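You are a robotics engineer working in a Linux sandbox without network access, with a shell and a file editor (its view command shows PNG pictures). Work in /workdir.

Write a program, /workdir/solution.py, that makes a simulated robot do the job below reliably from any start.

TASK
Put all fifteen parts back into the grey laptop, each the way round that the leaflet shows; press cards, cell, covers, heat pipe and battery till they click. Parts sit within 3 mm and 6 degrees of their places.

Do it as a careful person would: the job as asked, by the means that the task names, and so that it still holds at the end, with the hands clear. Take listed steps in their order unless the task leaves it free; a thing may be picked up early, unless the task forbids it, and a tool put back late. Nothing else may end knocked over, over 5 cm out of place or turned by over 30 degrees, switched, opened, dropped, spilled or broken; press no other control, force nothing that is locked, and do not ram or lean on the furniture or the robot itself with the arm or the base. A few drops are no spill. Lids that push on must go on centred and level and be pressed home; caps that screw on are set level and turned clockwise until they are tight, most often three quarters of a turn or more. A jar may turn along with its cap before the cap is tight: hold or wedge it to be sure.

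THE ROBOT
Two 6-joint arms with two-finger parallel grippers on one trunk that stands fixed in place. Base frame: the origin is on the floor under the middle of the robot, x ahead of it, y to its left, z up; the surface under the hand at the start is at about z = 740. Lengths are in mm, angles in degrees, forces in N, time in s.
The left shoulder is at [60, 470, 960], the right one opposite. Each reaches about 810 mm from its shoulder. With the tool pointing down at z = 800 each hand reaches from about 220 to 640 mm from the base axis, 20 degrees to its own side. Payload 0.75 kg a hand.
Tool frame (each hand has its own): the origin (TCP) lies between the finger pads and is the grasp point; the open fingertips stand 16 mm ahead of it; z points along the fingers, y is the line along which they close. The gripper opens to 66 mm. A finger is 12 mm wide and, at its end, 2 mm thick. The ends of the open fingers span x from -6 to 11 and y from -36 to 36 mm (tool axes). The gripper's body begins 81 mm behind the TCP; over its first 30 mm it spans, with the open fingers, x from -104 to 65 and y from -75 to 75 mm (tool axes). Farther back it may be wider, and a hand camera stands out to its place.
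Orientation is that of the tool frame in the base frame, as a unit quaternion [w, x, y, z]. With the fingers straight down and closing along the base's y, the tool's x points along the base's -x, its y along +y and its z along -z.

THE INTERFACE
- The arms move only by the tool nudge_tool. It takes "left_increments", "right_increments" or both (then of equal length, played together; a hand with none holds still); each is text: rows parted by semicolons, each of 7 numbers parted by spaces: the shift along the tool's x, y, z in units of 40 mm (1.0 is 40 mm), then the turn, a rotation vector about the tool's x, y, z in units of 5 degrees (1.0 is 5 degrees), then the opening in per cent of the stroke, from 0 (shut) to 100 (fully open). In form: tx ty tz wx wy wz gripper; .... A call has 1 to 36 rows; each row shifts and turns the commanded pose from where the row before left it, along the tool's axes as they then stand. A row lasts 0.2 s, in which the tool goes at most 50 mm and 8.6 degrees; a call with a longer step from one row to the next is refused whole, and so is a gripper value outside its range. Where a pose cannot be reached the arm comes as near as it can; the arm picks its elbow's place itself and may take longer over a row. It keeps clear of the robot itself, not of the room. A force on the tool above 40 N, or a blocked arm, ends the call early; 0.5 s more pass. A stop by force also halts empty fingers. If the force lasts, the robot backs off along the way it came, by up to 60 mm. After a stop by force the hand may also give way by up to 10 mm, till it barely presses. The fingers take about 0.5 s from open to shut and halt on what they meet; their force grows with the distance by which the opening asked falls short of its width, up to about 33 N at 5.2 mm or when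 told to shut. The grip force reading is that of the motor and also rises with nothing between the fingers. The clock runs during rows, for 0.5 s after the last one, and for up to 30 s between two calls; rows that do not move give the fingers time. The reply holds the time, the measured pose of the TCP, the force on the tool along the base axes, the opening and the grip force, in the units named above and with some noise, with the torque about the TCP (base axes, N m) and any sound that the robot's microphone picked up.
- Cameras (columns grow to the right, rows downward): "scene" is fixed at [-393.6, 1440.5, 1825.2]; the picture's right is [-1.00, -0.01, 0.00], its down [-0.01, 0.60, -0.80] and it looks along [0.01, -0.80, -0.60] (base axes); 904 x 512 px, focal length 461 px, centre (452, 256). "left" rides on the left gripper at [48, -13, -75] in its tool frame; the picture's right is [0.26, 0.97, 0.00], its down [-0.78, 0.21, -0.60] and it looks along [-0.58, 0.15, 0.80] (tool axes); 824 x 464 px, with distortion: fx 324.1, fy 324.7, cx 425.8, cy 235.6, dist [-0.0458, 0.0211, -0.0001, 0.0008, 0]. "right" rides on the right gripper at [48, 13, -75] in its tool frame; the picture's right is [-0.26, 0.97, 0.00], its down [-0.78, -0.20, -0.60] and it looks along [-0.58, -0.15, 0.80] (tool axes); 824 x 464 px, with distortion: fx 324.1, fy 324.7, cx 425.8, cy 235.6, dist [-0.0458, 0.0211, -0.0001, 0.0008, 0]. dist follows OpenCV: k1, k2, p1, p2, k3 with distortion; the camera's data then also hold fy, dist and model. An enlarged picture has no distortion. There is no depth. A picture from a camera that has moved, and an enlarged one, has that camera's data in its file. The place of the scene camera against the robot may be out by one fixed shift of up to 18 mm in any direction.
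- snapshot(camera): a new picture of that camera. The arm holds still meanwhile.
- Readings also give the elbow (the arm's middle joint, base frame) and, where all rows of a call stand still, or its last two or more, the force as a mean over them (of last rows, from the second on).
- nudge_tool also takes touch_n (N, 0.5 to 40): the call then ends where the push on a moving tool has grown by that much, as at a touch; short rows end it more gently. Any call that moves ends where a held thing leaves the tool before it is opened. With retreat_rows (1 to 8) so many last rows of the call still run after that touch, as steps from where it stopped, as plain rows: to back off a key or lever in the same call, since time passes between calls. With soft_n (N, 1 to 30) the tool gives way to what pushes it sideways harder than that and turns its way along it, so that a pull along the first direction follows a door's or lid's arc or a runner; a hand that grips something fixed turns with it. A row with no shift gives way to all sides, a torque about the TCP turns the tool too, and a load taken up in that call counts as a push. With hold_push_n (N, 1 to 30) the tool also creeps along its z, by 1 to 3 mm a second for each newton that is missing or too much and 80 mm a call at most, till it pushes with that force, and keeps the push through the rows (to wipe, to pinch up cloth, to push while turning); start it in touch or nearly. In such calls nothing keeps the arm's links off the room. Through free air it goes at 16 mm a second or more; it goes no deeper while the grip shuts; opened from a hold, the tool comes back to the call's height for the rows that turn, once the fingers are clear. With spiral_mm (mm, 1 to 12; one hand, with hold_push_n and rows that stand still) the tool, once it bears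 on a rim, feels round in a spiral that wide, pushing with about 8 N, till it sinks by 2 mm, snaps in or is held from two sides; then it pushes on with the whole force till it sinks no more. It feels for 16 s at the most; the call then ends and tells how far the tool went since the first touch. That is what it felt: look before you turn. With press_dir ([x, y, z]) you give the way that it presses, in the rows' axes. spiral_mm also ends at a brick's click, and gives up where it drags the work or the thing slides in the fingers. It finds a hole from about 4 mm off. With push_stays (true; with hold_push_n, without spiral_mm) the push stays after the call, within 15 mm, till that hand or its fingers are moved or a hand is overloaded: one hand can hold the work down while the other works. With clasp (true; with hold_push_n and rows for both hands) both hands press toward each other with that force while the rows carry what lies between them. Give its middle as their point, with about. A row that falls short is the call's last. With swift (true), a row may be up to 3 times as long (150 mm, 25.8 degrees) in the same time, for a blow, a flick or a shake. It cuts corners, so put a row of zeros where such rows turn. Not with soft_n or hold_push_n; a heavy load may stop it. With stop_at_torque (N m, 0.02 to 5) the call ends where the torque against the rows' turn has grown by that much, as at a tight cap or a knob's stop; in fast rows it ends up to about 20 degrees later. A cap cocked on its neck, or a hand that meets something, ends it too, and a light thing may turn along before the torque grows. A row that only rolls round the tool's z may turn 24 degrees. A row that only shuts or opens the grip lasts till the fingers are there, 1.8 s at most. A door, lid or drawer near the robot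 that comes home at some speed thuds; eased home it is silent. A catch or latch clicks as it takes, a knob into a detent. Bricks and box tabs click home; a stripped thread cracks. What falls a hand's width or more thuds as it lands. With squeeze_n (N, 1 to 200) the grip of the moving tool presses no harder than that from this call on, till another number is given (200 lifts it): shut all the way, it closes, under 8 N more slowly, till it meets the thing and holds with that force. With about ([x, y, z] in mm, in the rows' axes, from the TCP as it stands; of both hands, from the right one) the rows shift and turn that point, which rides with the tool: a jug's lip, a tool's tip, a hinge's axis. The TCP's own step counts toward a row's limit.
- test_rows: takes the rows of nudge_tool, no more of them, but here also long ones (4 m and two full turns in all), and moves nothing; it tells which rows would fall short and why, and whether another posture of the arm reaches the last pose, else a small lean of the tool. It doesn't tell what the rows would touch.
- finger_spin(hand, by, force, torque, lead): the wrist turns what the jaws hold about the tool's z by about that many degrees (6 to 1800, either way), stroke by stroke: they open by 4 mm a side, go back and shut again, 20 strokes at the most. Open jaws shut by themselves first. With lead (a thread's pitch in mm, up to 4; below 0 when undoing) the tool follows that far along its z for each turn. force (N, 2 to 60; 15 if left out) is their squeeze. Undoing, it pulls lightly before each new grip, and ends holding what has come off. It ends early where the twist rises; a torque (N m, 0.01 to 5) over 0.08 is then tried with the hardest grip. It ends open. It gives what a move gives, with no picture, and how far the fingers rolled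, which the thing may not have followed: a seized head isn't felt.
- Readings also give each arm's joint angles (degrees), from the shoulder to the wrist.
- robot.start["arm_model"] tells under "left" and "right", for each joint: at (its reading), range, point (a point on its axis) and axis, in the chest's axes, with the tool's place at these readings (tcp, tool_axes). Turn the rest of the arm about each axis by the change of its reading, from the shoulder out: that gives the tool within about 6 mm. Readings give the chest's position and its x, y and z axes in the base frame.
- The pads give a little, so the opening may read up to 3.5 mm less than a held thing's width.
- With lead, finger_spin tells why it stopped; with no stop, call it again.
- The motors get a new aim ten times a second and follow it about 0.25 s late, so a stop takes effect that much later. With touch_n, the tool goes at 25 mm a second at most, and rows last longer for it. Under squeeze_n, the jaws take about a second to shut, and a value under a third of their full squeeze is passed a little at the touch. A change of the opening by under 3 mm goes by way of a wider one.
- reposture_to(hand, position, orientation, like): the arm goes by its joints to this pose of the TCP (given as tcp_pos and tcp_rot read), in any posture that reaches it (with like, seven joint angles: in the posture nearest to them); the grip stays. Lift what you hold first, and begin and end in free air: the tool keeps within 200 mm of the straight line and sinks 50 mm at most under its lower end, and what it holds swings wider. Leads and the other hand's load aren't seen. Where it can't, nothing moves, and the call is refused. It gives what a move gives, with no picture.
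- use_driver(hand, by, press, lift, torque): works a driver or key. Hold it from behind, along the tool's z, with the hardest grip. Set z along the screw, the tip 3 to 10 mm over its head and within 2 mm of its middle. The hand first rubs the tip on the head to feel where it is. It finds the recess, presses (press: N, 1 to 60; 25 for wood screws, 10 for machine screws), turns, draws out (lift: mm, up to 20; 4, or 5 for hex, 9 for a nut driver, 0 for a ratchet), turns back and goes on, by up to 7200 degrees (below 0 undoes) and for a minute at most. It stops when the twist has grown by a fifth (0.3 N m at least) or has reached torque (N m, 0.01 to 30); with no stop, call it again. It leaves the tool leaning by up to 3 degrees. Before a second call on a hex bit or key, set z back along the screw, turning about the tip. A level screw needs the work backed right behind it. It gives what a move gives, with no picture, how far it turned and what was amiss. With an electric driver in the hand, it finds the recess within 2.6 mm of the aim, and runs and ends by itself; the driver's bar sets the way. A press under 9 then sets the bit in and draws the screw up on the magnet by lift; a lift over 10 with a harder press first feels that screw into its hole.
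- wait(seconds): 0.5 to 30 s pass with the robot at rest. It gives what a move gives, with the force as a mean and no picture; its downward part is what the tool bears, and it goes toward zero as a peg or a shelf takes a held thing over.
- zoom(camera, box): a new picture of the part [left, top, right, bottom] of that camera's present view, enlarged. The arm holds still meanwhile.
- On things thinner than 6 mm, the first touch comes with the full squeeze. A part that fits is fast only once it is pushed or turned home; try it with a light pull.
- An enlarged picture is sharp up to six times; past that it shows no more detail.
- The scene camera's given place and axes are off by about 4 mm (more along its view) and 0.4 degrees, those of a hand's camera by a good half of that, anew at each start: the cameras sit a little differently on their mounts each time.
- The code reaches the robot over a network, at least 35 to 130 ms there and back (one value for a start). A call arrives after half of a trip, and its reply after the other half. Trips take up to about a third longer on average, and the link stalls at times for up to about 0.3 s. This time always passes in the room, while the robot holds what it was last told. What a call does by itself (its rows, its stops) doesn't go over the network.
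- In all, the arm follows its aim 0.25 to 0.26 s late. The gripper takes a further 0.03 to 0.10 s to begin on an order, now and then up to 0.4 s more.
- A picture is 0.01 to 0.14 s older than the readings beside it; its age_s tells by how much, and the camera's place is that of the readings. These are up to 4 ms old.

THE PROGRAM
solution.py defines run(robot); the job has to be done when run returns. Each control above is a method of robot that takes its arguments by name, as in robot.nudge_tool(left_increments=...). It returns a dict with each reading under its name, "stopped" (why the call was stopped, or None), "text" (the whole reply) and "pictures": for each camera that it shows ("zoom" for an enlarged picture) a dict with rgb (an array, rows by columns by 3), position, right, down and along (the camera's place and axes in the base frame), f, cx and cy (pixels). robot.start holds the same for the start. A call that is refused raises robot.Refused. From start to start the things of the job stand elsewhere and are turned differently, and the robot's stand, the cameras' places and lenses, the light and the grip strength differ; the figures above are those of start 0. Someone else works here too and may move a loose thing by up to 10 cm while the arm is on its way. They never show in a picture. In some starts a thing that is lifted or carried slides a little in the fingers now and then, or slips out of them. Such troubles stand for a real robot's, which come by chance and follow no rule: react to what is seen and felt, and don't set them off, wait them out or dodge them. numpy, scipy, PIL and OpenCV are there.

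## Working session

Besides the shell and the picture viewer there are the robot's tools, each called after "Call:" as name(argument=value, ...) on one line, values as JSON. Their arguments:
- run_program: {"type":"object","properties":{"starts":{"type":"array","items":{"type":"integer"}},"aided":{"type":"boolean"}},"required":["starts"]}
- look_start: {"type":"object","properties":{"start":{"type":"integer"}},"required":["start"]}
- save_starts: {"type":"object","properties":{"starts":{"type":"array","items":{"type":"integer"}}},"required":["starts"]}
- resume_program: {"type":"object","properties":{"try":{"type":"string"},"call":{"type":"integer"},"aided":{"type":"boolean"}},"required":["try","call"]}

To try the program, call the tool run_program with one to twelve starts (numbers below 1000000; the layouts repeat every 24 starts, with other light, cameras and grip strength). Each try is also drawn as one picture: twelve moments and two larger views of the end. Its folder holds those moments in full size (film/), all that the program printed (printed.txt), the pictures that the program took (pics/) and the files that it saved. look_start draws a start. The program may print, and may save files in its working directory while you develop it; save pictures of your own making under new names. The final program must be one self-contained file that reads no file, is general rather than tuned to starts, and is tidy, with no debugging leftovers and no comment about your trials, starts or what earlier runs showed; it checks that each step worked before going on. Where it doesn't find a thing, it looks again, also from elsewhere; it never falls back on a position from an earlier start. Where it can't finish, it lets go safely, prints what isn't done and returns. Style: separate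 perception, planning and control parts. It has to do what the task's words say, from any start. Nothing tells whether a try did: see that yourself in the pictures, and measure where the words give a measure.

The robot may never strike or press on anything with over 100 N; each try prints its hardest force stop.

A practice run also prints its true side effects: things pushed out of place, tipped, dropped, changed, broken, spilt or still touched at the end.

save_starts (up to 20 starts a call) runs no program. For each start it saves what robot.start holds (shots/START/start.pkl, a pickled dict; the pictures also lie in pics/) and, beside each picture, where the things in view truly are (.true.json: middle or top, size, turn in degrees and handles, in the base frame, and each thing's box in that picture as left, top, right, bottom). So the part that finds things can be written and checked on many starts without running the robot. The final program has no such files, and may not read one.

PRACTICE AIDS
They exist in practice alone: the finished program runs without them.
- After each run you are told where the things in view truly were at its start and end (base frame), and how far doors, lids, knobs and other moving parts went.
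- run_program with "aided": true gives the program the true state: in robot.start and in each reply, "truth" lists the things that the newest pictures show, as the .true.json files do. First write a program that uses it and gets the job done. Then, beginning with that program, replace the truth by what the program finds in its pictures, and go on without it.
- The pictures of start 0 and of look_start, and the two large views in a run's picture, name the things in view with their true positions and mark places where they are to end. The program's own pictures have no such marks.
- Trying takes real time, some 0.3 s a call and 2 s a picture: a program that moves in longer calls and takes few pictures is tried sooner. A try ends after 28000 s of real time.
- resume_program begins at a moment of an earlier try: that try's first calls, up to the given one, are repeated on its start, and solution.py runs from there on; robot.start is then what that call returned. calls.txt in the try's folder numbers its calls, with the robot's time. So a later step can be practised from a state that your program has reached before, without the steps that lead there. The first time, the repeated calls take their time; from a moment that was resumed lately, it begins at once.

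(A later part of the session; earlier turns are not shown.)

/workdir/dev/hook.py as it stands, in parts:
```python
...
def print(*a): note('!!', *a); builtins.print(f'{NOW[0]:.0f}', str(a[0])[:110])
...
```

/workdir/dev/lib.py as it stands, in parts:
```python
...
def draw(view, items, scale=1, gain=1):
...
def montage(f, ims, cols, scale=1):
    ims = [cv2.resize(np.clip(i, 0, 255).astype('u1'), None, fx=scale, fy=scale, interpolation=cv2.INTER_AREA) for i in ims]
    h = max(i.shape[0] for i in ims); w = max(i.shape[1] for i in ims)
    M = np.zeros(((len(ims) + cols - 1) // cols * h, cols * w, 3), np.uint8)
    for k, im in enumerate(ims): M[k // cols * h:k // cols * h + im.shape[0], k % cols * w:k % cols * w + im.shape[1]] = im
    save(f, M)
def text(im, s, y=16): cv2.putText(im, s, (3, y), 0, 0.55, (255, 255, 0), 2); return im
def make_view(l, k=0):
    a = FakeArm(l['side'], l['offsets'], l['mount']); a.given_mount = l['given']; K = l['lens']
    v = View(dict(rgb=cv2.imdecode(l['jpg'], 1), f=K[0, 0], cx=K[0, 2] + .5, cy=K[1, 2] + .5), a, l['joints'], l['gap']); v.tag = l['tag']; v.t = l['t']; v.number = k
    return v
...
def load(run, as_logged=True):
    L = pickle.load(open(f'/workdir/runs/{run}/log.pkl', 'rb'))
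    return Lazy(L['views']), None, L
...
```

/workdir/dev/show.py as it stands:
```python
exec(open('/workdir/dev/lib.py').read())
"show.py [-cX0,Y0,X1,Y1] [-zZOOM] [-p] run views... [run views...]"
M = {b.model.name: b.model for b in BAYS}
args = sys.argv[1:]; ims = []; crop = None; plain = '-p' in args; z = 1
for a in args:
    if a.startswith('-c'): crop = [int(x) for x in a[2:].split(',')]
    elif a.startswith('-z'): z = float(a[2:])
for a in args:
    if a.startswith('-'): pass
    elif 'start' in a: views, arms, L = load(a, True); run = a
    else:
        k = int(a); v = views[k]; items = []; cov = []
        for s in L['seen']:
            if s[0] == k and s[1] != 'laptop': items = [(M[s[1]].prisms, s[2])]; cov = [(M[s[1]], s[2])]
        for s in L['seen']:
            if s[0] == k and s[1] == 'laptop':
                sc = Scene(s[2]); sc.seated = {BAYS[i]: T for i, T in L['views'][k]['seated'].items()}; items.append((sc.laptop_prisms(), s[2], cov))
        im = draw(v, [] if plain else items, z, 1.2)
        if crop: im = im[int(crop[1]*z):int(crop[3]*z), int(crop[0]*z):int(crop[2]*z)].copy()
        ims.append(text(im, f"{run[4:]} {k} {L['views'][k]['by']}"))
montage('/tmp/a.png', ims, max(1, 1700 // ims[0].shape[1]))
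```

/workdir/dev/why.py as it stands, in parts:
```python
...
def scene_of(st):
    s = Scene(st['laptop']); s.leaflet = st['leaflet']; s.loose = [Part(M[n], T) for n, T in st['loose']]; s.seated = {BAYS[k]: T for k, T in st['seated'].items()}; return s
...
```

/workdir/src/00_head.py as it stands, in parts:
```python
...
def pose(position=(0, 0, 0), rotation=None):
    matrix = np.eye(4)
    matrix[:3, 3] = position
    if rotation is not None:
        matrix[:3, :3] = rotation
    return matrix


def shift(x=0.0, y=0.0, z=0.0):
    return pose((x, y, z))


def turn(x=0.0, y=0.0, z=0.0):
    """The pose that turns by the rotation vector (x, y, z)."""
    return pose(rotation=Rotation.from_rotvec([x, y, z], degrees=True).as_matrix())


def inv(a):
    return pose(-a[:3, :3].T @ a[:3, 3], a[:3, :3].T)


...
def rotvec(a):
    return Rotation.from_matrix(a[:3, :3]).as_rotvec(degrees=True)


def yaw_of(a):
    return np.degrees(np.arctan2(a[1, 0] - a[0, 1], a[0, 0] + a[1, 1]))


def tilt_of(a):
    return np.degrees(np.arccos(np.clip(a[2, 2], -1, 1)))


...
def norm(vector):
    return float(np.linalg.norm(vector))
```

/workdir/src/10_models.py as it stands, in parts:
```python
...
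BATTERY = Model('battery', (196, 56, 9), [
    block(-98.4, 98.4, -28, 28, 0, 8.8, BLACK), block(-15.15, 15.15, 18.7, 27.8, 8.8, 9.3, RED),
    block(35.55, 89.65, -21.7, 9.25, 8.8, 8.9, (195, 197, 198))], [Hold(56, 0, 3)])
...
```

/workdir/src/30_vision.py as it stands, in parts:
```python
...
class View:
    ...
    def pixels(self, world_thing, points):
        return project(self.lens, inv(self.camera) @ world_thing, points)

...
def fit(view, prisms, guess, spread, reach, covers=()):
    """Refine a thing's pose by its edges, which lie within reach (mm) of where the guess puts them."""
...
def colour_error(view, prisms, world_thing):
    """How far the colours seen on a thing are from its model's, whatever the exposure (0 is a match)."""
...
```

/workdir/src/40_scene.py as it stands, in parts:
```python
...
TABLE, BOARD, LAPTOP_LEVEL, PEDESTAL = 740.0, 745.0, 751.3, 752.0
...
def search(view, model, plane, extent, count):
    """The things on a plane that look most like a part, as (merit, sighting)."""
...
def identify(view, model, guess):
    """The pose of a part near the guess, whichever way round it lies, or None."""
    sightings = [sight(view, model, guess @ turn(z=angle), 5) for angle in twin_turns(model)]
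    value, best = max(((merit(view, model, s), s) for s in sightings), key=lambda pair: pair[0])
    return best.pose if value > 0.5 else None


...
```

```bash
cd /workdir && for s in 2 6 22 23; do echo "=== $s"; grep -n -B7 -A6 "left the tool" runs/014_start$s/notes.txt | grep -v "heard" | cut -c1-190 | head -64; done
```

```text
=== 2
100- 239.7 #142     sight 45 0.46 448 [ 0.19 -1.27  2.56] [ 0.19 -0.   -8.77] at [432.3 236.4 749. ] tilt 0.2
101- 242.3 #144     sight 46 0.94 448 [ 0.31 -0.15  0.69] [0.01 0.13 0.05] at [435.3 234.6 749.1] tilt 0.6
102- 243.5 #145     creep 1 [ 1.5 -1.4  4.5 -0.1 -0.7 -0.3] -> [-0.1  0.7 -0.4 -0.  -0.7  0.3] 0.8
103- 244.6 #147     sight 47 0.94 447 [-0.2   0.01 -0.14] [-0.04  0.12 -0.03] at [435.1 234.6 748.9] tilt 0.8
104- 244.6 #147     creep 0 [-1.5  0.5 -0.1  0.1  0.1  0.4] -> [-1.5  0.5 -0.1  0.1  0.1  0.4] 1.7
105- 247.7 #150     inhand 48 0.97 403 [-0.05  0.12  0.15] [ 0.13 -0.28  0.39] at [436.4 233.2 775. ] tilt 1.2
106- 247.7 #150   held gap 53.2 tip in part [[-2.4, 0.2, 4.0], [6.5, 0.1, 8.5]] turn [ 0.3  0.3 -0.3]
108: 250.1 #151 !! fan: stopped in row 8 (left hand): the held thing left the tool; the commanded pose is now the measured one
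109- 256.6 #156   discover [49] 1 [('fan', 492, 185, -151)] missing []
110- 256.6 #156 PICK fan [492. 185. 750.] left cost 12.5 pitch 32 spin 0 width 54 at [4. 0. 7.]
111- 260.8 #158     sight 50 0.90 448 [ 1.78 -0.82 -0.54] [ 0.23  0.16 -0.04] at [493.4 184.  749.2] tilt 0.3
112- 260.8 #158     sight 50 0.46 448 [ 2.3   2.18 -0.43] [-0.38  0.22  8.54] at [493.9 187.  749.3] tilt 0.4
113- 260.8 #158     sight 50 0.52 448 [-0.22  2.79 -0.46] [ 0.26 -0.25 -0.32] at [491.3 187.6 749.2] tilt 0.4
114- 260.8 #158     sight 50 0.46 448 [-1.24  0.22 -0.41] [ 0.27 -0.08 -9.2 ] at [490.3 185.  749.3] tilt 0.3
115- 262.9 #160     sight 51 0.91 447 [ 0.08 -0.12  0.04] [ 0.03 -0.05 -0.01] at [493.4 183.8 749.2] tilt 0.3
116- 262.9 #160     creep 0 [ 0.4 -1.3  0.5 -0.1  0.2  0.2] -> [ 0.4 -1.3  0.5 -0.1  0.2  0.2] 1.3
117- 264.2 #162     sight 52 0.90 445 [0.12 0.02 0.25] [-0.04  0.12 -0.03] at [493.5 183.9 749.4] tilt 0.3
118- 264.2 #162     creep 0 [-0.5  0.6  0.6  0.2 -0.1 -0.2] -> [-0.5  0.6  0.6  0.2 -0.1 -0.2] 1.5
119- 267.3 #165     inhand 53 0.96 397 [-0.12  0.1   0.01] [ 0.05 -0.22 -0.1 ] at [495.3 182.7 774.2] tilt 0.7
120- 267.3 #165   held gap 53.0 tip in part [[-0.5, 0.1, 3.3], [8.0, 0.2, 8.6]] turn [-0.   0.   0.1]
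122: 270.8 #166 !! fan: stopped in row 14 (left hand): the held thing left the tool; the commanded pose is now the measured one
123- 275.6 #170   discover [54] 1 [('fan', 606, 59, -104)] missing []
124- 275.6 #170 !! fan: the fan is out of reach
125- 277.9 #172   discover [55] 1 [('fan', 606, 58, -105)] missing []
126- 277.9 #172 !! fan: the fan is out of reach
127- 280.5 #174   discover [56] 1 [('fan', 606, 58, -105)] missing []
128- 280.5 #174 !! fan: the fan is out of reach
=== 6
463- 836.9 #567     sight 158 0.54 571 [2.07 3.62 2.08] [-0.17 -0.17  0.16] at [264.1 357.  749.7] tilt 0.2
464- 838.7 #569     sight 159 0.97 462 [ 0.03  0.45 -0.54] [ 0.05  0.08 -0.01] at [264.  352.6 743.7] tilt 0.5
465- 840.9 #571     creep 2 [ 2.6 -1.2  4.1 -0.7 -0.8 -0.2] -> [ 0.  -0.8  3.6 -1.3  0.7  1. ] 1.4
466- 842.2 #573     sight 160 0.97 448 [ 0.12  0.   -0.  ] [0.   0.01 0.02] at [264.2 352.6 743.7] tilt 0.5
467- 842.2 #573     creep 0 [-1.   0.6 -0.  -0.2  0.1  0.4] -> [-1.   0.6 -0.  -0.2  0.1  0.4] 1.2
468- 845.3 #576     inhand 161 1.00 408 [ 0.14 -0.08  0.1 ] [0.03 0.09 0.35] at [266.  351.5 769.9] tilt 1.0
469- 845.3 #576   held gap 55.6 tip in part [[-3.5, 0.2, 2.9], [6.2, 0.1, 5.4]] turn [ 0.1 -0.3 -0.3]
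471: 848.6 #577 !! battery: stopped in row 11 (left hand): the held thing left the tool; the commanded pose is now the measured one
472- 856.1 #581   discover [162] 1 [('battery', 292, 318, 115)] missing []
473- 856.1 #581 PICK battery [292. 318. 752.] left cost 0.1 pitch 21 spin 0 width 56 at [3. 0. 5.]
474- 862.8 #583     sight 163 0.96 539 [ 0.85  0.43 -3.6 ] [-1.14  2.75  0.16] at [292.4 318.  748.4] tilt 3.0
475- 862.8 #583     sight 163 0.62 609 [ 0.68  0.86 -3.69] [ 1.8  -3.11  0.15] at [292.2 318.4 748.3] tilt 3.6
476- 864.4 #585     sight 164 0.96 480 [ 0.47  0.02 -0.17] [-0.76  0.2  -0.03] at [292.8 318.  748.2] tilt 3.5
477- 864.4 #585     creep 0 [-0.4 -0.5 -0.2 -0.1 -0.9 -0.1] -> [-0.4 -0.5 -0.2 -0.1 -0.9 -0.1] 0.7
=== 22
115- 297.5 #203     sight 57 0.93 314 [-2.33 -1.21 -3.52] [1.97 0.73 0.18] at [ 488.  -487.3  740.8] tilt 2.1
116- 298.9 #205     sight 58 0.96 325 [-0.39  0.41  0.82] [ 1.26  1.21 -0.12] at [ 487.6 -486.9  741.7] tilt 3.8
117- 301.0 #207     creep 2 [-1.7  1.4  0.7  1.9 -0.2 -1. ] -> [-0.1  0.7  0.8  0.7 -0.5  0.1] 0.8
118- 302.1 #209     sight 59 0.97 325 [-0.01  0.19  0.02] [ 0.49  0.74 -0.05] at [ 487.6 -486.7  741.7] tilt 4.6
119- 303.2 #210     creep 1 [ 0.9  1.7 -0.3  0.9  0.  -0.1] -> [-0.2 -0.4 -0.4  0.4  0.4  0.4] 0.9
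120- 306.1 #213     inhand 60 0.96 255 [0.82 0.9  0.06] [0.86 0.16 1.64] at [ 488.  -486.8  766.9] tilt 5.3
121- 306.1 #213   held gap 23.2 tip in part [[0.0, -3.6, 4.4], [0.3, 6.1, 6.7]] turn [ 0.6  0.8 -1.6]
123: 310.3 #214 !! speaker: stopped in row 16 (right hand): the held thing left the tool; the commanded pose is now the measured one
124- 316.2 #219   discover [61] 2 [('speaker', 499, -432, 25)] missing ['battery']
125- 316.2 #219 PICK speaker [ 499. -432.  745.] right cost 0.0 pitch 14 spin 0 width 24 at [-0. -2.  5.]
126- 326.3 #221     sight 62 0.98 324 [-1.81 -0.29 -0.21] [-0.82  0.73  0.2 ] at [ 496.8 -432.2  744.3] tilt 1.1
127- 327.6 #223     sight 63 0.98 325 [0.35 0.36 0.27] [-0.06 -0.41 -0.03] at [ 497.1 -431.9  744.6] tilt 0.9
128- 328.7 #224     creep 1 [ 1.4  3.1  0.2  0.  -0.4  0.1] -> [ 0.4 -1.1  1.2 -0.4  0.   0.4] 1.3
129- 329.9 #226     sight 64 0.98 325 [-0.32 -0.06 -0.07] [-0.09  0.07 -0.01] at [ 496.8 -431.9  744.5] tilt 1.0
--
434- 731.5 #564 == bay 11 shield state 11
435- 731.5 #564 PICK shield [ 259. -441.  748.] right cost 0.2 pitch 21 spin 0 width 40 at [-3.  0.  5.]
436- 743.0 #567     sight 154 0.99 701 [-1.29  1.6  -2.21] [0.42 0.25 0.14] at [ 258.  -439.   745.8] tilt 0.5
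437- 745.0 #569     sight 155 0.99 661 [-0.08  0.33 -0.03] [ 0.14 -0.03  0.02] at [ 257.9 -438.7  745.8] tilt 0.6
438- 746.6 #570     creep 1 [ 1.7  1.6  0.4 -0.2  0.4  0.2] -> [ 1.   0.8  0.7 -0.4  0.4 -0.2] 1.3
439- 747.8 #572     sight 156 0.99 643 [-0.08 -0.11 -0.06] [ 0.07 -0.07 -0.  ] at [ 257.8 -438.8  745.7] tilt 0.6
440- 750.4 #574     creep 2 [ 0.6  0.7 -1.   0.3 -0.   0.1] -> [ 0.6  0.8 -0.4 -0.1 -0.5  0.4] 1.3
442: 754.2 #576 !! shield: stopped in row 4 (right hand): the held thing left the tool; the commanded pose is now the measured one
443- 764.7 #581   discover [157] 3 [('shield', 263, -437, 66)] missing ['fan', 'battery']
444- 764.7 #581 PICK shield [ 263. -437.  748.] right cost 0.2 pitch 27 spin 0 width 40 at [-3.  0.  5.]
445- 775.1 #583     sight 158 0.99 730 [-1.68  1.32 -2.54] [0.49 0.24 0.21] at [ 261.2 -436.1  745.8] tilt 0.5
446- 777.0 #585     sight 159 0.99 676 [ 0.01  0.28 -0.14] [ 0.1  -0.02  0.02] at [ 261.2 -435.9  745.7] tilt 0.6
447- 777.0 #585     creep 0 [-0.4  1.2 -0.6  0.2  0.2  0.5] -> [-0.4  1.2 -0.6  0.2  0.2  0.5] 1.2
448- 778.9 #587     sight 160 0.99 654 [-0.26  0.14 -0.16] [-0.04 -0.02  0.02] at [ 261.  -435.7  745.5] tilt 0.6
449- 780.5 #588     creep 1 [ 0.1  0.5 -1.3 -0.2 -0.2 -0.1] -> [-0.6 -0.  -0.3 -0.2  0.2  0.5] 0.8
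450- 783.4 #591     inhand 161 0.98 595 [0.26 0.35 0.16] [-0.82 -0.07  0.42] at [ 262.7 -434.4  771.2] tilt 0.7
451- 783.4 #591   held gap 39.2 tip in part [[0.9, 0.0, 3.1], [-8.0, 0.0, 7.6]] turn [ 0.9  0.1 -0. ]
453: 791.5 #592 !! shield: stopped in row 31 (right hand): the held thing left the tool; the commanded pose is now the measured one
454- 797.5 #597   discover [162] 3 [('shield', 489, -83, -61)] missing ['fan', 'battery']
455- 797.5 #597 PICK shield [489. -83. 756.] right cost 0.9 pitch 14 spin 0 width 40 at [-2.  0.  4.]
456- 805.0 #599     sight 163 1.00 667 [-1.87 -0.62 -0.25] [-0.54 -0.   -0.03] at [486.6 -83.9 755.7] tilt 5.4
457- 806.9 #601     sight 164 1.00 628 [-0.26 -0.2  -0.01] [-0.16 -0.06  0.02] at [486.4 -84.1 755.7] tilt 5.5
458- 809.5 #603     creep 2 [-0.6  1.9 -0.6  0.1 -0.1  0.1] -> [-0.4  0.3 -1.9 -0.  -0.2  0.1] 0.7
459- 810.9 #605     sight 165 0.99 612 [ 0.16  0.04 -0.02] [ 0.05 -0.05 -0.  ] at [486.5 -84.  755.6] tilt 5.4
=== 23
247- 528.0 #330 PICK memory module [569. -12. 755.] right cost 14.9 pitch 35 spin -24 width 30 at [6. 0. 2.]
248- 531.1 #332     sight 99 0.98 492 [ 0.2  -0.11 -0.58] [-1.16  0.05 -0.01] at [569.6 -11.7 753.9] tilt 3.4
249- 531.1 #332     sight 99 0.52 488 [-3.21 -0.23 -1.57] [ 0.5  -1.37  0.09] at [566.2 -11.8 753. ] tilt 3.1
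250- 532.9 #334     sight 100 0.98 491 [-0.13  0.09  0.04] [-0.93  0.12  0.02] at [569.5 -11.6 754. ] tilt 4.4
251- 534.1 #335     creep 1 [ 1.8  2.3  0.5  0.   0.6 -0. ] -> [ 0.1 -1.1  0.5 -0.6  0.5  0.3] 1.2
252- 535.3 #337     sight 101 0.97 494 [-0.34 -0.18  0.1 ] [-0.49  0.02  0.  ] at [569.1 -11.8 754.1] tilt 4.8
253- 536.5 #338     creep 1 [-0.8  1.6 -0.8  0.5  0.4  0.1] -> [-1.4  0.5 -0.3  0.7  0.7  0.6] 1.6
255: 538.5 #339 !! memory module: stopped in row 4 (right hand): the held thing left the tool; the commanded pose is now the measured one
256- 544.8 #344   discover [102] 1 [('memory module', 569, -7, -107)] missing []
257- 544.8 #344 PICK memory module [569.  -7. 753.] right cost 11.3 pitch 32 spin 0 width 30 at [16.  0.  2.]
258- 549.4 #346     sight 103 0.98 489 [-1.28 -0.59  0.15] [-0.15  0.19  0.04] at [567.8  -7.5 753.3] tilt 4.2
259- 549.4 #346     sight 103 0.48 488 [-4.77  0.28 -4.37] [ 0.02 -0.44  0.1 ] at [564.3  -6.6 748.8] tilt 4.4
260- 551.3 #348     sight 104 0.97 491 [-0.28  0.22  0.1 ] [-0.03  0.13  0.03] at [567.6  -7.2 753.4] tilt 4.2
261- 551.3 #348     creep 0 [ 0.6  0.7  0.3  0.5  0.4 -0.5] -> [ 0.6  0.7  0.3  0.5  0.4 -0.5] 1.0
--
331- 640.1 #426     laptop 125 0.80 1025 [-0.7   0.17  2.5 ] [ 0.09  0.59 -0.  ] z 751.9
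332- 640.1 #426   land at [ 46.35 -15.74   2.91] 5
333- 641.7 #428     inhand 126 0.92 104 [-0.03 -0.07 -0.21] [-0.09 -1.58  0.3 ] at [527.2 -17.2 759.2] tilt 4.7
334- 641.7 #428     laptop 126 0.81 837 [ 0.35  0.02 -0.18] [0.02 0.38 0.  ] z 751.7
335- 641.7 #428     off [ 0.76 -1.57  5.04] [-0.37 -1.32  0.15]
337- 650.3 #436     creep 8 [ 3.  -0.1  1.2  1.  -0.8 -0. ] -> [ 0.9 -1.4  6.1 -0.3 -1.5  0.3] 1.4
339: 651.1 #437 !! wireless card: stopped in row 1 (left hand): the held thing left the tool; the commanded pose is now the measured one
340- 657.6 #442   discover [127] 1 [('wireless card', 533, -18, -90)] missing []
341- 657.6 #442 PICK wireless card [533. -18. 754.] right cost 2.1 pitch 32 spin 0 width 22 at [-4.  0.  2.]
342- 668.0 #445     sight 128 0.94 175 [-0.71 -1.08 -0.54] [-0.12 -0.02 -0.07] at [532.3 -18.6 753.7] tilt 0.7
343- 668.0 #445     sight 128 0.77 176 [-0.68  2.7  -0.32] [ 0.82  1.88 -0.06] at [532.3 -14.9 753.9] tilt 2.2
344- 669.7 #447     sight 129 0.90 209 [ 0.09 -0.09  0.23] [-0.17  0.02 -0.05] at [532.4 -18.7 753.9] tilt 0.6
345- 669.7 #447     creep 0 [-0.1 -1.1  1.7 -0.   0.1 -0.5] -> [-0.1 -1.1  1.7 -0.   0.1 -0.5] 1.2
```

```bash
cd /workdir && export OMP_NUM_THREADS=1 && cat > /tmp/b.py <<'E'
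exec(open('/workdir/dev/why.py').read().split("if __name__")[0])
run='014_start22'; views,_,L=load(run); st=L['states'][0]; sc=scene_of(st)
T=shift(230,296,744)@turn(z=-96); ims=[]
for k,l in enumerate(L['views']):
    if 'overlook' not in l['by']: continue
    a=st['arms'][l['side']]; v=make_view(dict(l,offsets=a['offsets'],mount=a['mount']),k)
    px=v.pixels(T,np.zeros((1,3)))[0]
    if not (0<px[0]<824 and 0<px[1]<464): continue
    eye, ahead = v.camera[:3, 3], v.camera[:3, :3] @ np.linalg.inv(v.lens) @ [412, 230, 1]
    middle = eye + ahead * (BOARD - eye[2]) / ahead[2]
    plane = shift(*middle[:2], BOARD + 2) @ turn(z=np.degrees(np.arctan2(v.camera[1, 0], v.camera[0, 0])))
    reach = norm(middle - eye) / v.lens[0, 0] * np.array([412, 260])
    F=search(v,BATTERY,plane,reach,4); s=identify(v,BATTERY,T); s2=fit(v,BATTERY.prisms,T,(7,7,4,5,5,5),18)
    print(k,[(round(m,2),round(s.support,2),int(s.length),*s.pose[:2,3].round().tolist(),round(yaw_of(s.pose))) for m,s in F],'direct',round(s2.support,2),s2.pose[:3,3],tilt_of(s2.pose),colour_error(v,BATTERY.prisms,s2.pose))
    ims.append(text(draw(v,[(BATTERY.prisms,s2.pose)]),str(k)))
    if len(ims)==6: break
montage('/tmp/a.png',ims,2)
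E
python /tmp/b.py; grep -n -B3 "laptop is not" runs/014*/notes.txt | cut -c1-200
```

```text
11 [(np.float64(-0.05), np.float64(0.34), 733, 266.0, 87.0, -90), (np.float64(-0.4), np.float64(0.29), 734, 305.0, 284.0, -94), (np.float64(-0.06), np.float64(0.45), 711, 374.0, 310.0, 92), (np.float64(-0.22), np.float64(0.42), 721, 432.0, 317.0, -90)] direct 0.92 [235.14 294.9  741.01] 7.536022095415796 0.12210621724598122
12 [(np.float64(0.43), np.float64(0.6), 754, 236.0, 293.0, -97), (np.float64(-0.01), np.float64(0.43), 642, 245.0, 333.0, 83), (np.float64(-0.42), np.float64(0.29), 754, 314.0, 322.0, -90), (np.float64(-0.39), np.float64(0.32), 715, 307.0, 293.0, -94)] direct 0.6 [235.57 292.9  737.23] 7.206673938085475 0.17093195208568732
16 [(np.float64(0.41), np.float64(0.52), 716, 237.0, 295.0, -98), (np.float64(-0.34), np.float64(0.33), 722, 301.0, 284.0, -97), (np.float64(0.21), np.float64(0.48), 661, 240.0, 316.0, -96), (np.float64(-0.24), np.float64(0.36), 661, 372.0, 311.0, -90)] direct 0.63 [239.41 294.81 745.01] 15.822572865213987 0.10900848405023858
187 [(np.float64(0.71), np.float64(0.83), 611, 235.0, 295.0, -97), (np.float64(-0.49), np.float64(0.21), 648, 300.0, 288.0, -91), (np.float64(-0.24), np.float64(0.29), 645, 229.0, 232.0, -91), (np.float64(-0.02), np.float64(0.3), 378, 158.0, 270.0, 91)] direct 0.59 [235.98 294.95 742.66] 6.320561954098062 0.12113912408166443
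206 [(np.float64(0.46), np.float64(0.63), 570, 236.0, 305.0, -96), (np.float64(-0.35), np.float64(0.34), 633, 302.0, 286.0, -96), (np.float64(-0.25), np.float64(0.28), 652, 230.0, 232.0, -92), (np.float64(0.14), np.float64(0.46), 573, 240.0, 316.0, -96)] direct 0.61 [236.14 295.05 742.33] 6.788953193298108 0.11937076961261515
runs/014_start13/notes.txt-312- 664.5 #411     creep 8 [-3.1  2.3 -0.9  0.5  0.6  0.7] -> [ 0.7  1.4  0.2 -1.6 -1.4  0.1] 1.6
runs/014_start13/notes.txt-313- 665.7 #413     inhand 124 0.90 255 [-0.01 -0.06  0.23] [-0.06 -1.87 -0.29] at [532.5 232.1 754.2] tilt 0.7
runs/014_start13/notes.txt-314- 665.7 #413     laptop 124 0.55 496 [ 0.33  0.07 -1.32] [0.61 0.52 0.08] z 749.5
runs/014_start13/notes.txt:315: 665.7 #413 !! drive card: the laptop is not where it should be
--
runs/014_start3/notes.txt-129- 293.2 #179     laptop 52 0.58 1027 [-0.61  0.42  0.66] [-0.4   0.22  0.  ] z 752.2
runs/014_start3/notes.txt-130- 295.0 #181     inhand 53 0.97 404 [-0.02  0.   -0.07] [-0.24 -0.1  -0.05] at [ 566.4 -141.2  778.9] tilt 0.6
runs/014_start3/notes.txt-131- 295.0 #181     laptop 53 0.55 995 [-0.6  -0.17 -0.37] [-0.44  0.12  0.13] z 751.8
runs/014_start3/notes.txt:132: 295.0 #181 !! fan: the laptop is not where it should be
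--
runs/014_start3/notes.txt-145- 334.0 #200   landed [-0.59 -0.39  0.07] [ 0.72  0.18 -0.1 ] 
runs/014_start3/notes.txt-146- 337.5 #203     sight 59 0.89 447 [ 0.72  0.32 -0.01] [-0.18 -0.44 -0.03] at [ 565.8 -140.8  753.6] tilt 0.2
runs/014_start3/notes.txt-147- 337.5 #203     laptop 59 0.53 961 [ 0.25 -0.21  0.77] [0.11 0.39 0.1 ] z 752.2
runs/014_start3/notes.txt:148: 337.5 #203 !! fan: the laptop is not where it should be
--
runs/014_start6/notes.txt-323- 576.6 #400   land at [-104.7   -15.7     1.95] 0
runs/014_start6/notes.txt-324- 578.1 #402     inhand 115 0.88 250 [-0.    0.02  0.15] [-0.35 -0.1  -0.05] at [434.8 175.9 758.7] tilt 0.5
runs/014_start6/notes.txt-325- 578.1 #402     laptop 115 0.54 608 [0.61 0.43 1.05] [ 0.23 -0.47  0.4 ] z 750.8
runs/014_start6/notes.txt:326: 578.1 #402 !! drive card: the laptop is not where it should be
--
runs/014_start6/notes.txt-329- 604.2 #409   land at [-104.7   -15.7     1.95] 0
runs/014_start6/notes.txt-330- 605.8 #411     inhand 118 0.88 250 [-0.02  0.01 -0.08] [-0.   -0.74  0.14] at [434.4 178.7 756.6] tilt 1.1
runs/014_start6/notes.txt-331- 605.8 #411     laptop 118 0.52 608 [-0.56  0.04 -0.03] [ 0.14 -0.16 -0.01] z 750.1
runs/014_start6/notes.txt:332: 605.8 #411 !! drive card: the laptop is not where it should be
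```

View /tmp/a.png

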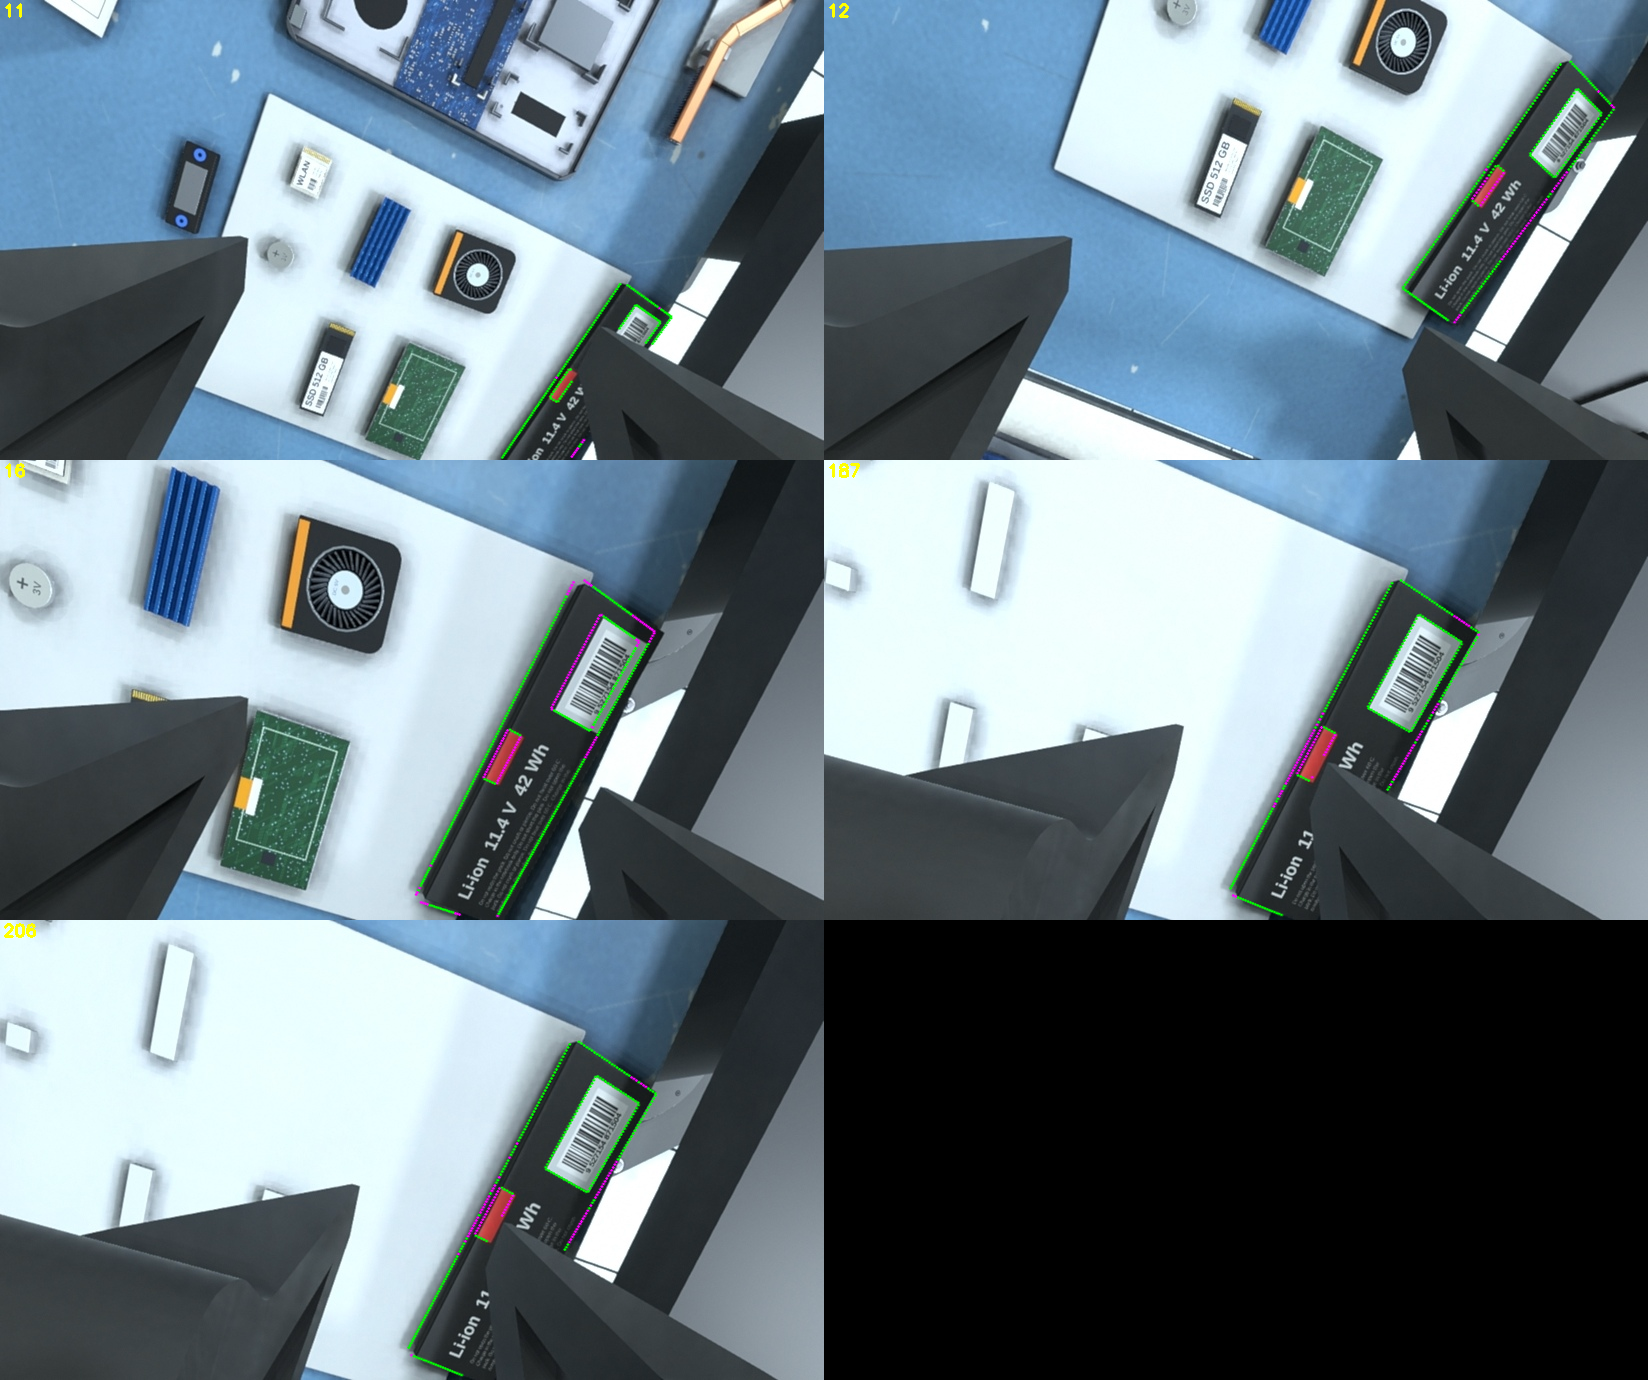

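```bash
cd /workdir && export OMP_NUM_THREADS=1 && grep -n -i "battery" runs/014_start22/notes.txt | grep -v "missing.*battery'\]" | cut -c1-200 | head -30; cat > /tmp/b2.py <<'E'
exec(open('/workdir/dev/why.py').read().split("if __name__")[0])
run='014_start22'; views,_,L=load(run); st=L['states'][0]; sc=scene_of(st); ims=[]
rng=np.random.default_rng(0)
for k in (12,16,206):
    l=L['views'][k]; a=st['arms'][l['side']]; v=make_view(dict(l,offsets=a['offsets'],mount=a['mount']),k)
    T=shift(235,295,743)@turn(z=-96.5)
    S=[fit(v,BATTERY.prisms,T@shift(*rng.normal(0,2,3))@turn(x=ax),(4,4,4,4,1,1),5) for ax in (-9,-6,-3,0,3,6,9) for _ in range(2)]
    print(k,[(round(float(s.support),2),round(float(rotvec(inv(T)@s.pose)[0]))) for s in S]); s=max(S,key=lambda s:s.support); print(s.pose[:3,3],rotvec(inv(T)@s.pose))
    im=draw(v,[(BATTERY.prisms,s.pose)],2.4,1.6); ims.append(im[100:1000,1300:1950])
montage('/tmp/a.png',ims,3,0.86)
E
python /tmp/b2.py
```

```text
507: 870.0 #651 == bay 14 battery state 13
521: 946.0 #684 !! no battery is in sight
538: 967.5 #696 == bay 14 battery state 15
552:1034.6 #728 !! no battery is in sight
554:1037.7 #729 !! not fitted: fan, heat pipe, battery
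12 [(0.79, 7), (0.79, 7), (0.79, 7), (0.82, 7), (0.82, 7), (0.82, 7), (0.79, 7), (0.79, 7), (0.8, 7), (0.8, 7), (0.79, 7), (0.8, 7), (0.8, 7), (0.62, 16)]
[235.72 294.22 741.64] [7.35 0.98 0.36]
16 [(0.78, 6), (0.78, 7), (0.59, -3), (0.78, 7), (0.78, 7), (0.78, 7), (0.78, 7), (0.78, 7), (0.78, 7), (0.78, 7), (0.78, 7), (0.78, 7), (0.78, 7), (0.78, 7)]
[234.24 295.14 742.21] [6.49 0.97 0.43]
206 [(0.83, 7), (0.84, 7), (0.56, -5), (0.83, 7), (0.83, 7), (0.83, 7), (0.84, 7), (0.83, 7), (0.84, 7), (0.84, 7), (0.84, 7), (0.84, 7), (0.84, 7), (0.84, 7)]
[234.72 295.08 742.11] [7.09 0.82 0.38]
```

View /tmp/a.png

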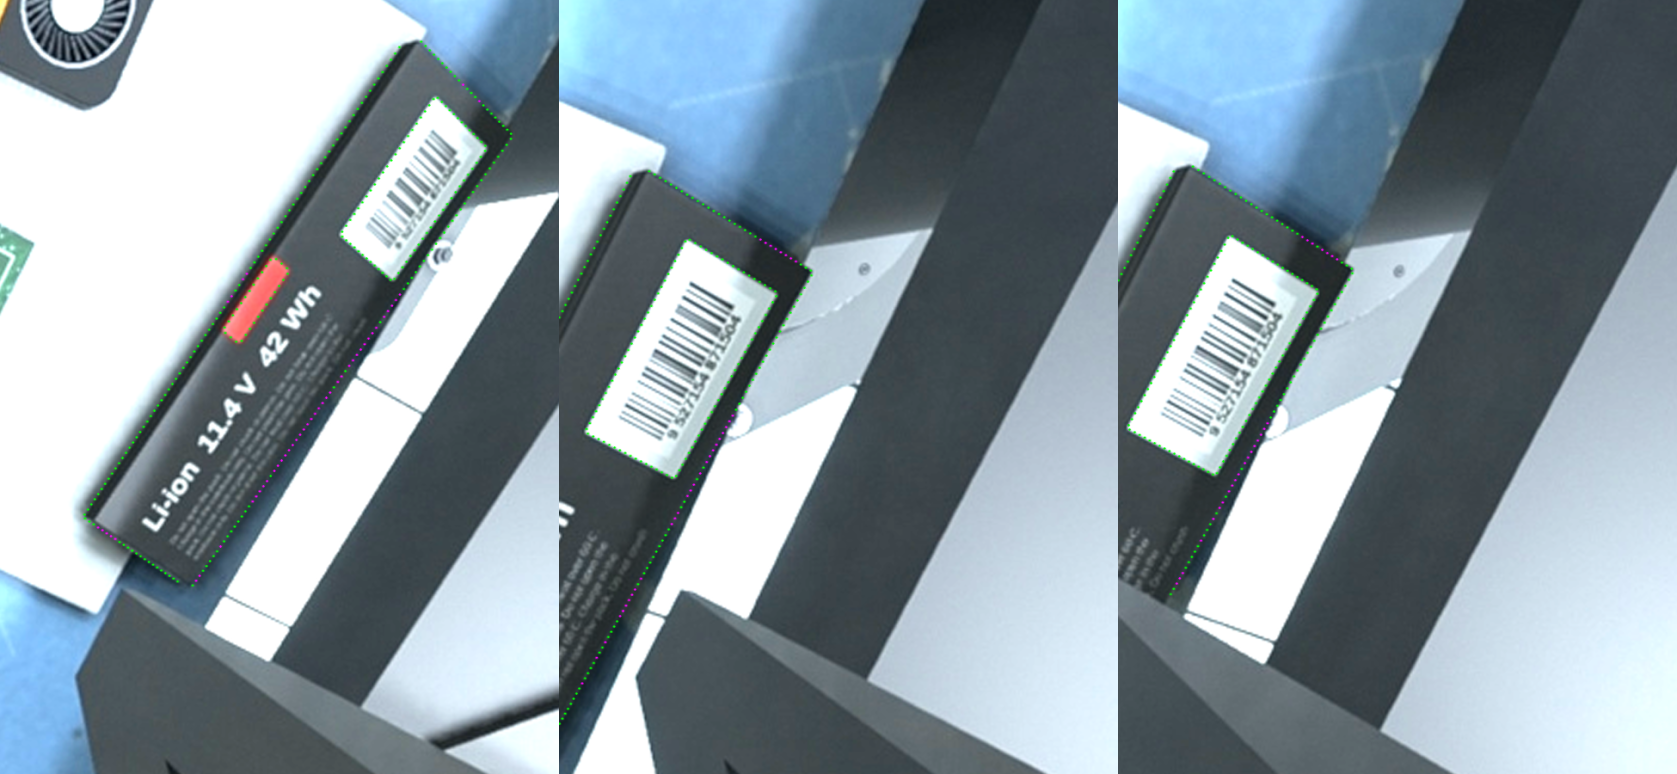

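```bash
cd /workdir && export OMP_NUM_THREADS=1 && python dev/show.py -c100,0,780,400 -z1.22 014_start3 53 59 014_start6 115 014_start13 124; python - <<'E'
import glob,re,numpy as np
S=[]
for f in glob.glob('/workdir/runs/014*/notes.txt'):
    for l in open(f):
        m=re.search(r'laptop (\d+) ([\d.]+) (\d+) \[',l)
        if m: S.append((float(m.group(2)),int(m.group(3)),f[15+4:-10],int(m.group(1))))
a=np.array([s[0] for s in S]); print(len(a),np.percentile(a,[0,1,2,5,10,25,50])); print(sorted(S)[:40])
E
```

```text
875 [0.52   0.57   0.5948 0.63   0.66   0.7    0.74  ]
[(0.52, 608, 'tart6', 118), (0.53, 961, 'tart3', 59), (0.54, 608, 'tart6', 115), (0.55, 496, 'tart13', 124), (0.55, 995, 'tart3', 53), (0.56, 614, 'tart13', 123), (0.56, 1016, 'tart3', 56), (0.56, 2251, 'tart4', 141), (0.57, 607, 'tart13', 128), (0.57, 633, 'tart13', 127), (0.57, 885, 'tart2', 140), (0.57, 991, 'tart3', 55), (0.57, 1773, 'tart2', 133), (0.58, 1027, 'tart3', 52), (0.59, 495, 'tart4', 191), (0.59, 657, 'tart6', 114), (0.59, 1109, 'tart5', 68), (0.59, 1295, 'tart5', 120), (0.6, 489, 'tart3', 129), (0.6, 774, 'tart3', 57), (0.6, 1023, 'tart6', 148), (0.6, 1152, 'tart14', 77), (0.6, 1531, 'tart5', 121), (0.6, 1617, 'tart2', 151), (0.61, 609, 'tart6', 123), (0.61, 743, 'tart6', 121), (0.61, 771, 'tart3', 161), (0.61, 825, 'tart6', 146), (0.61, 920, 'tart2', 139), (0.61, 927, 'tart6', 73), (0.61, 981, 'tart6', 72), (0.61, 1133, 'tart14', 139), (0.61, 1281, 'tart14', 138), (0.61, 1491, 'tart5', 119), (0.62, 819, 'tart6', 147), (0.62, 1057, 'tart2', 138), (0.62, 1065, 'tart13', 218), (0.62, 1099, 'tart8', 69), (0.62, 1157, 'tart13', 217), (0.62, 1204, 'tart5', 67)]
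```

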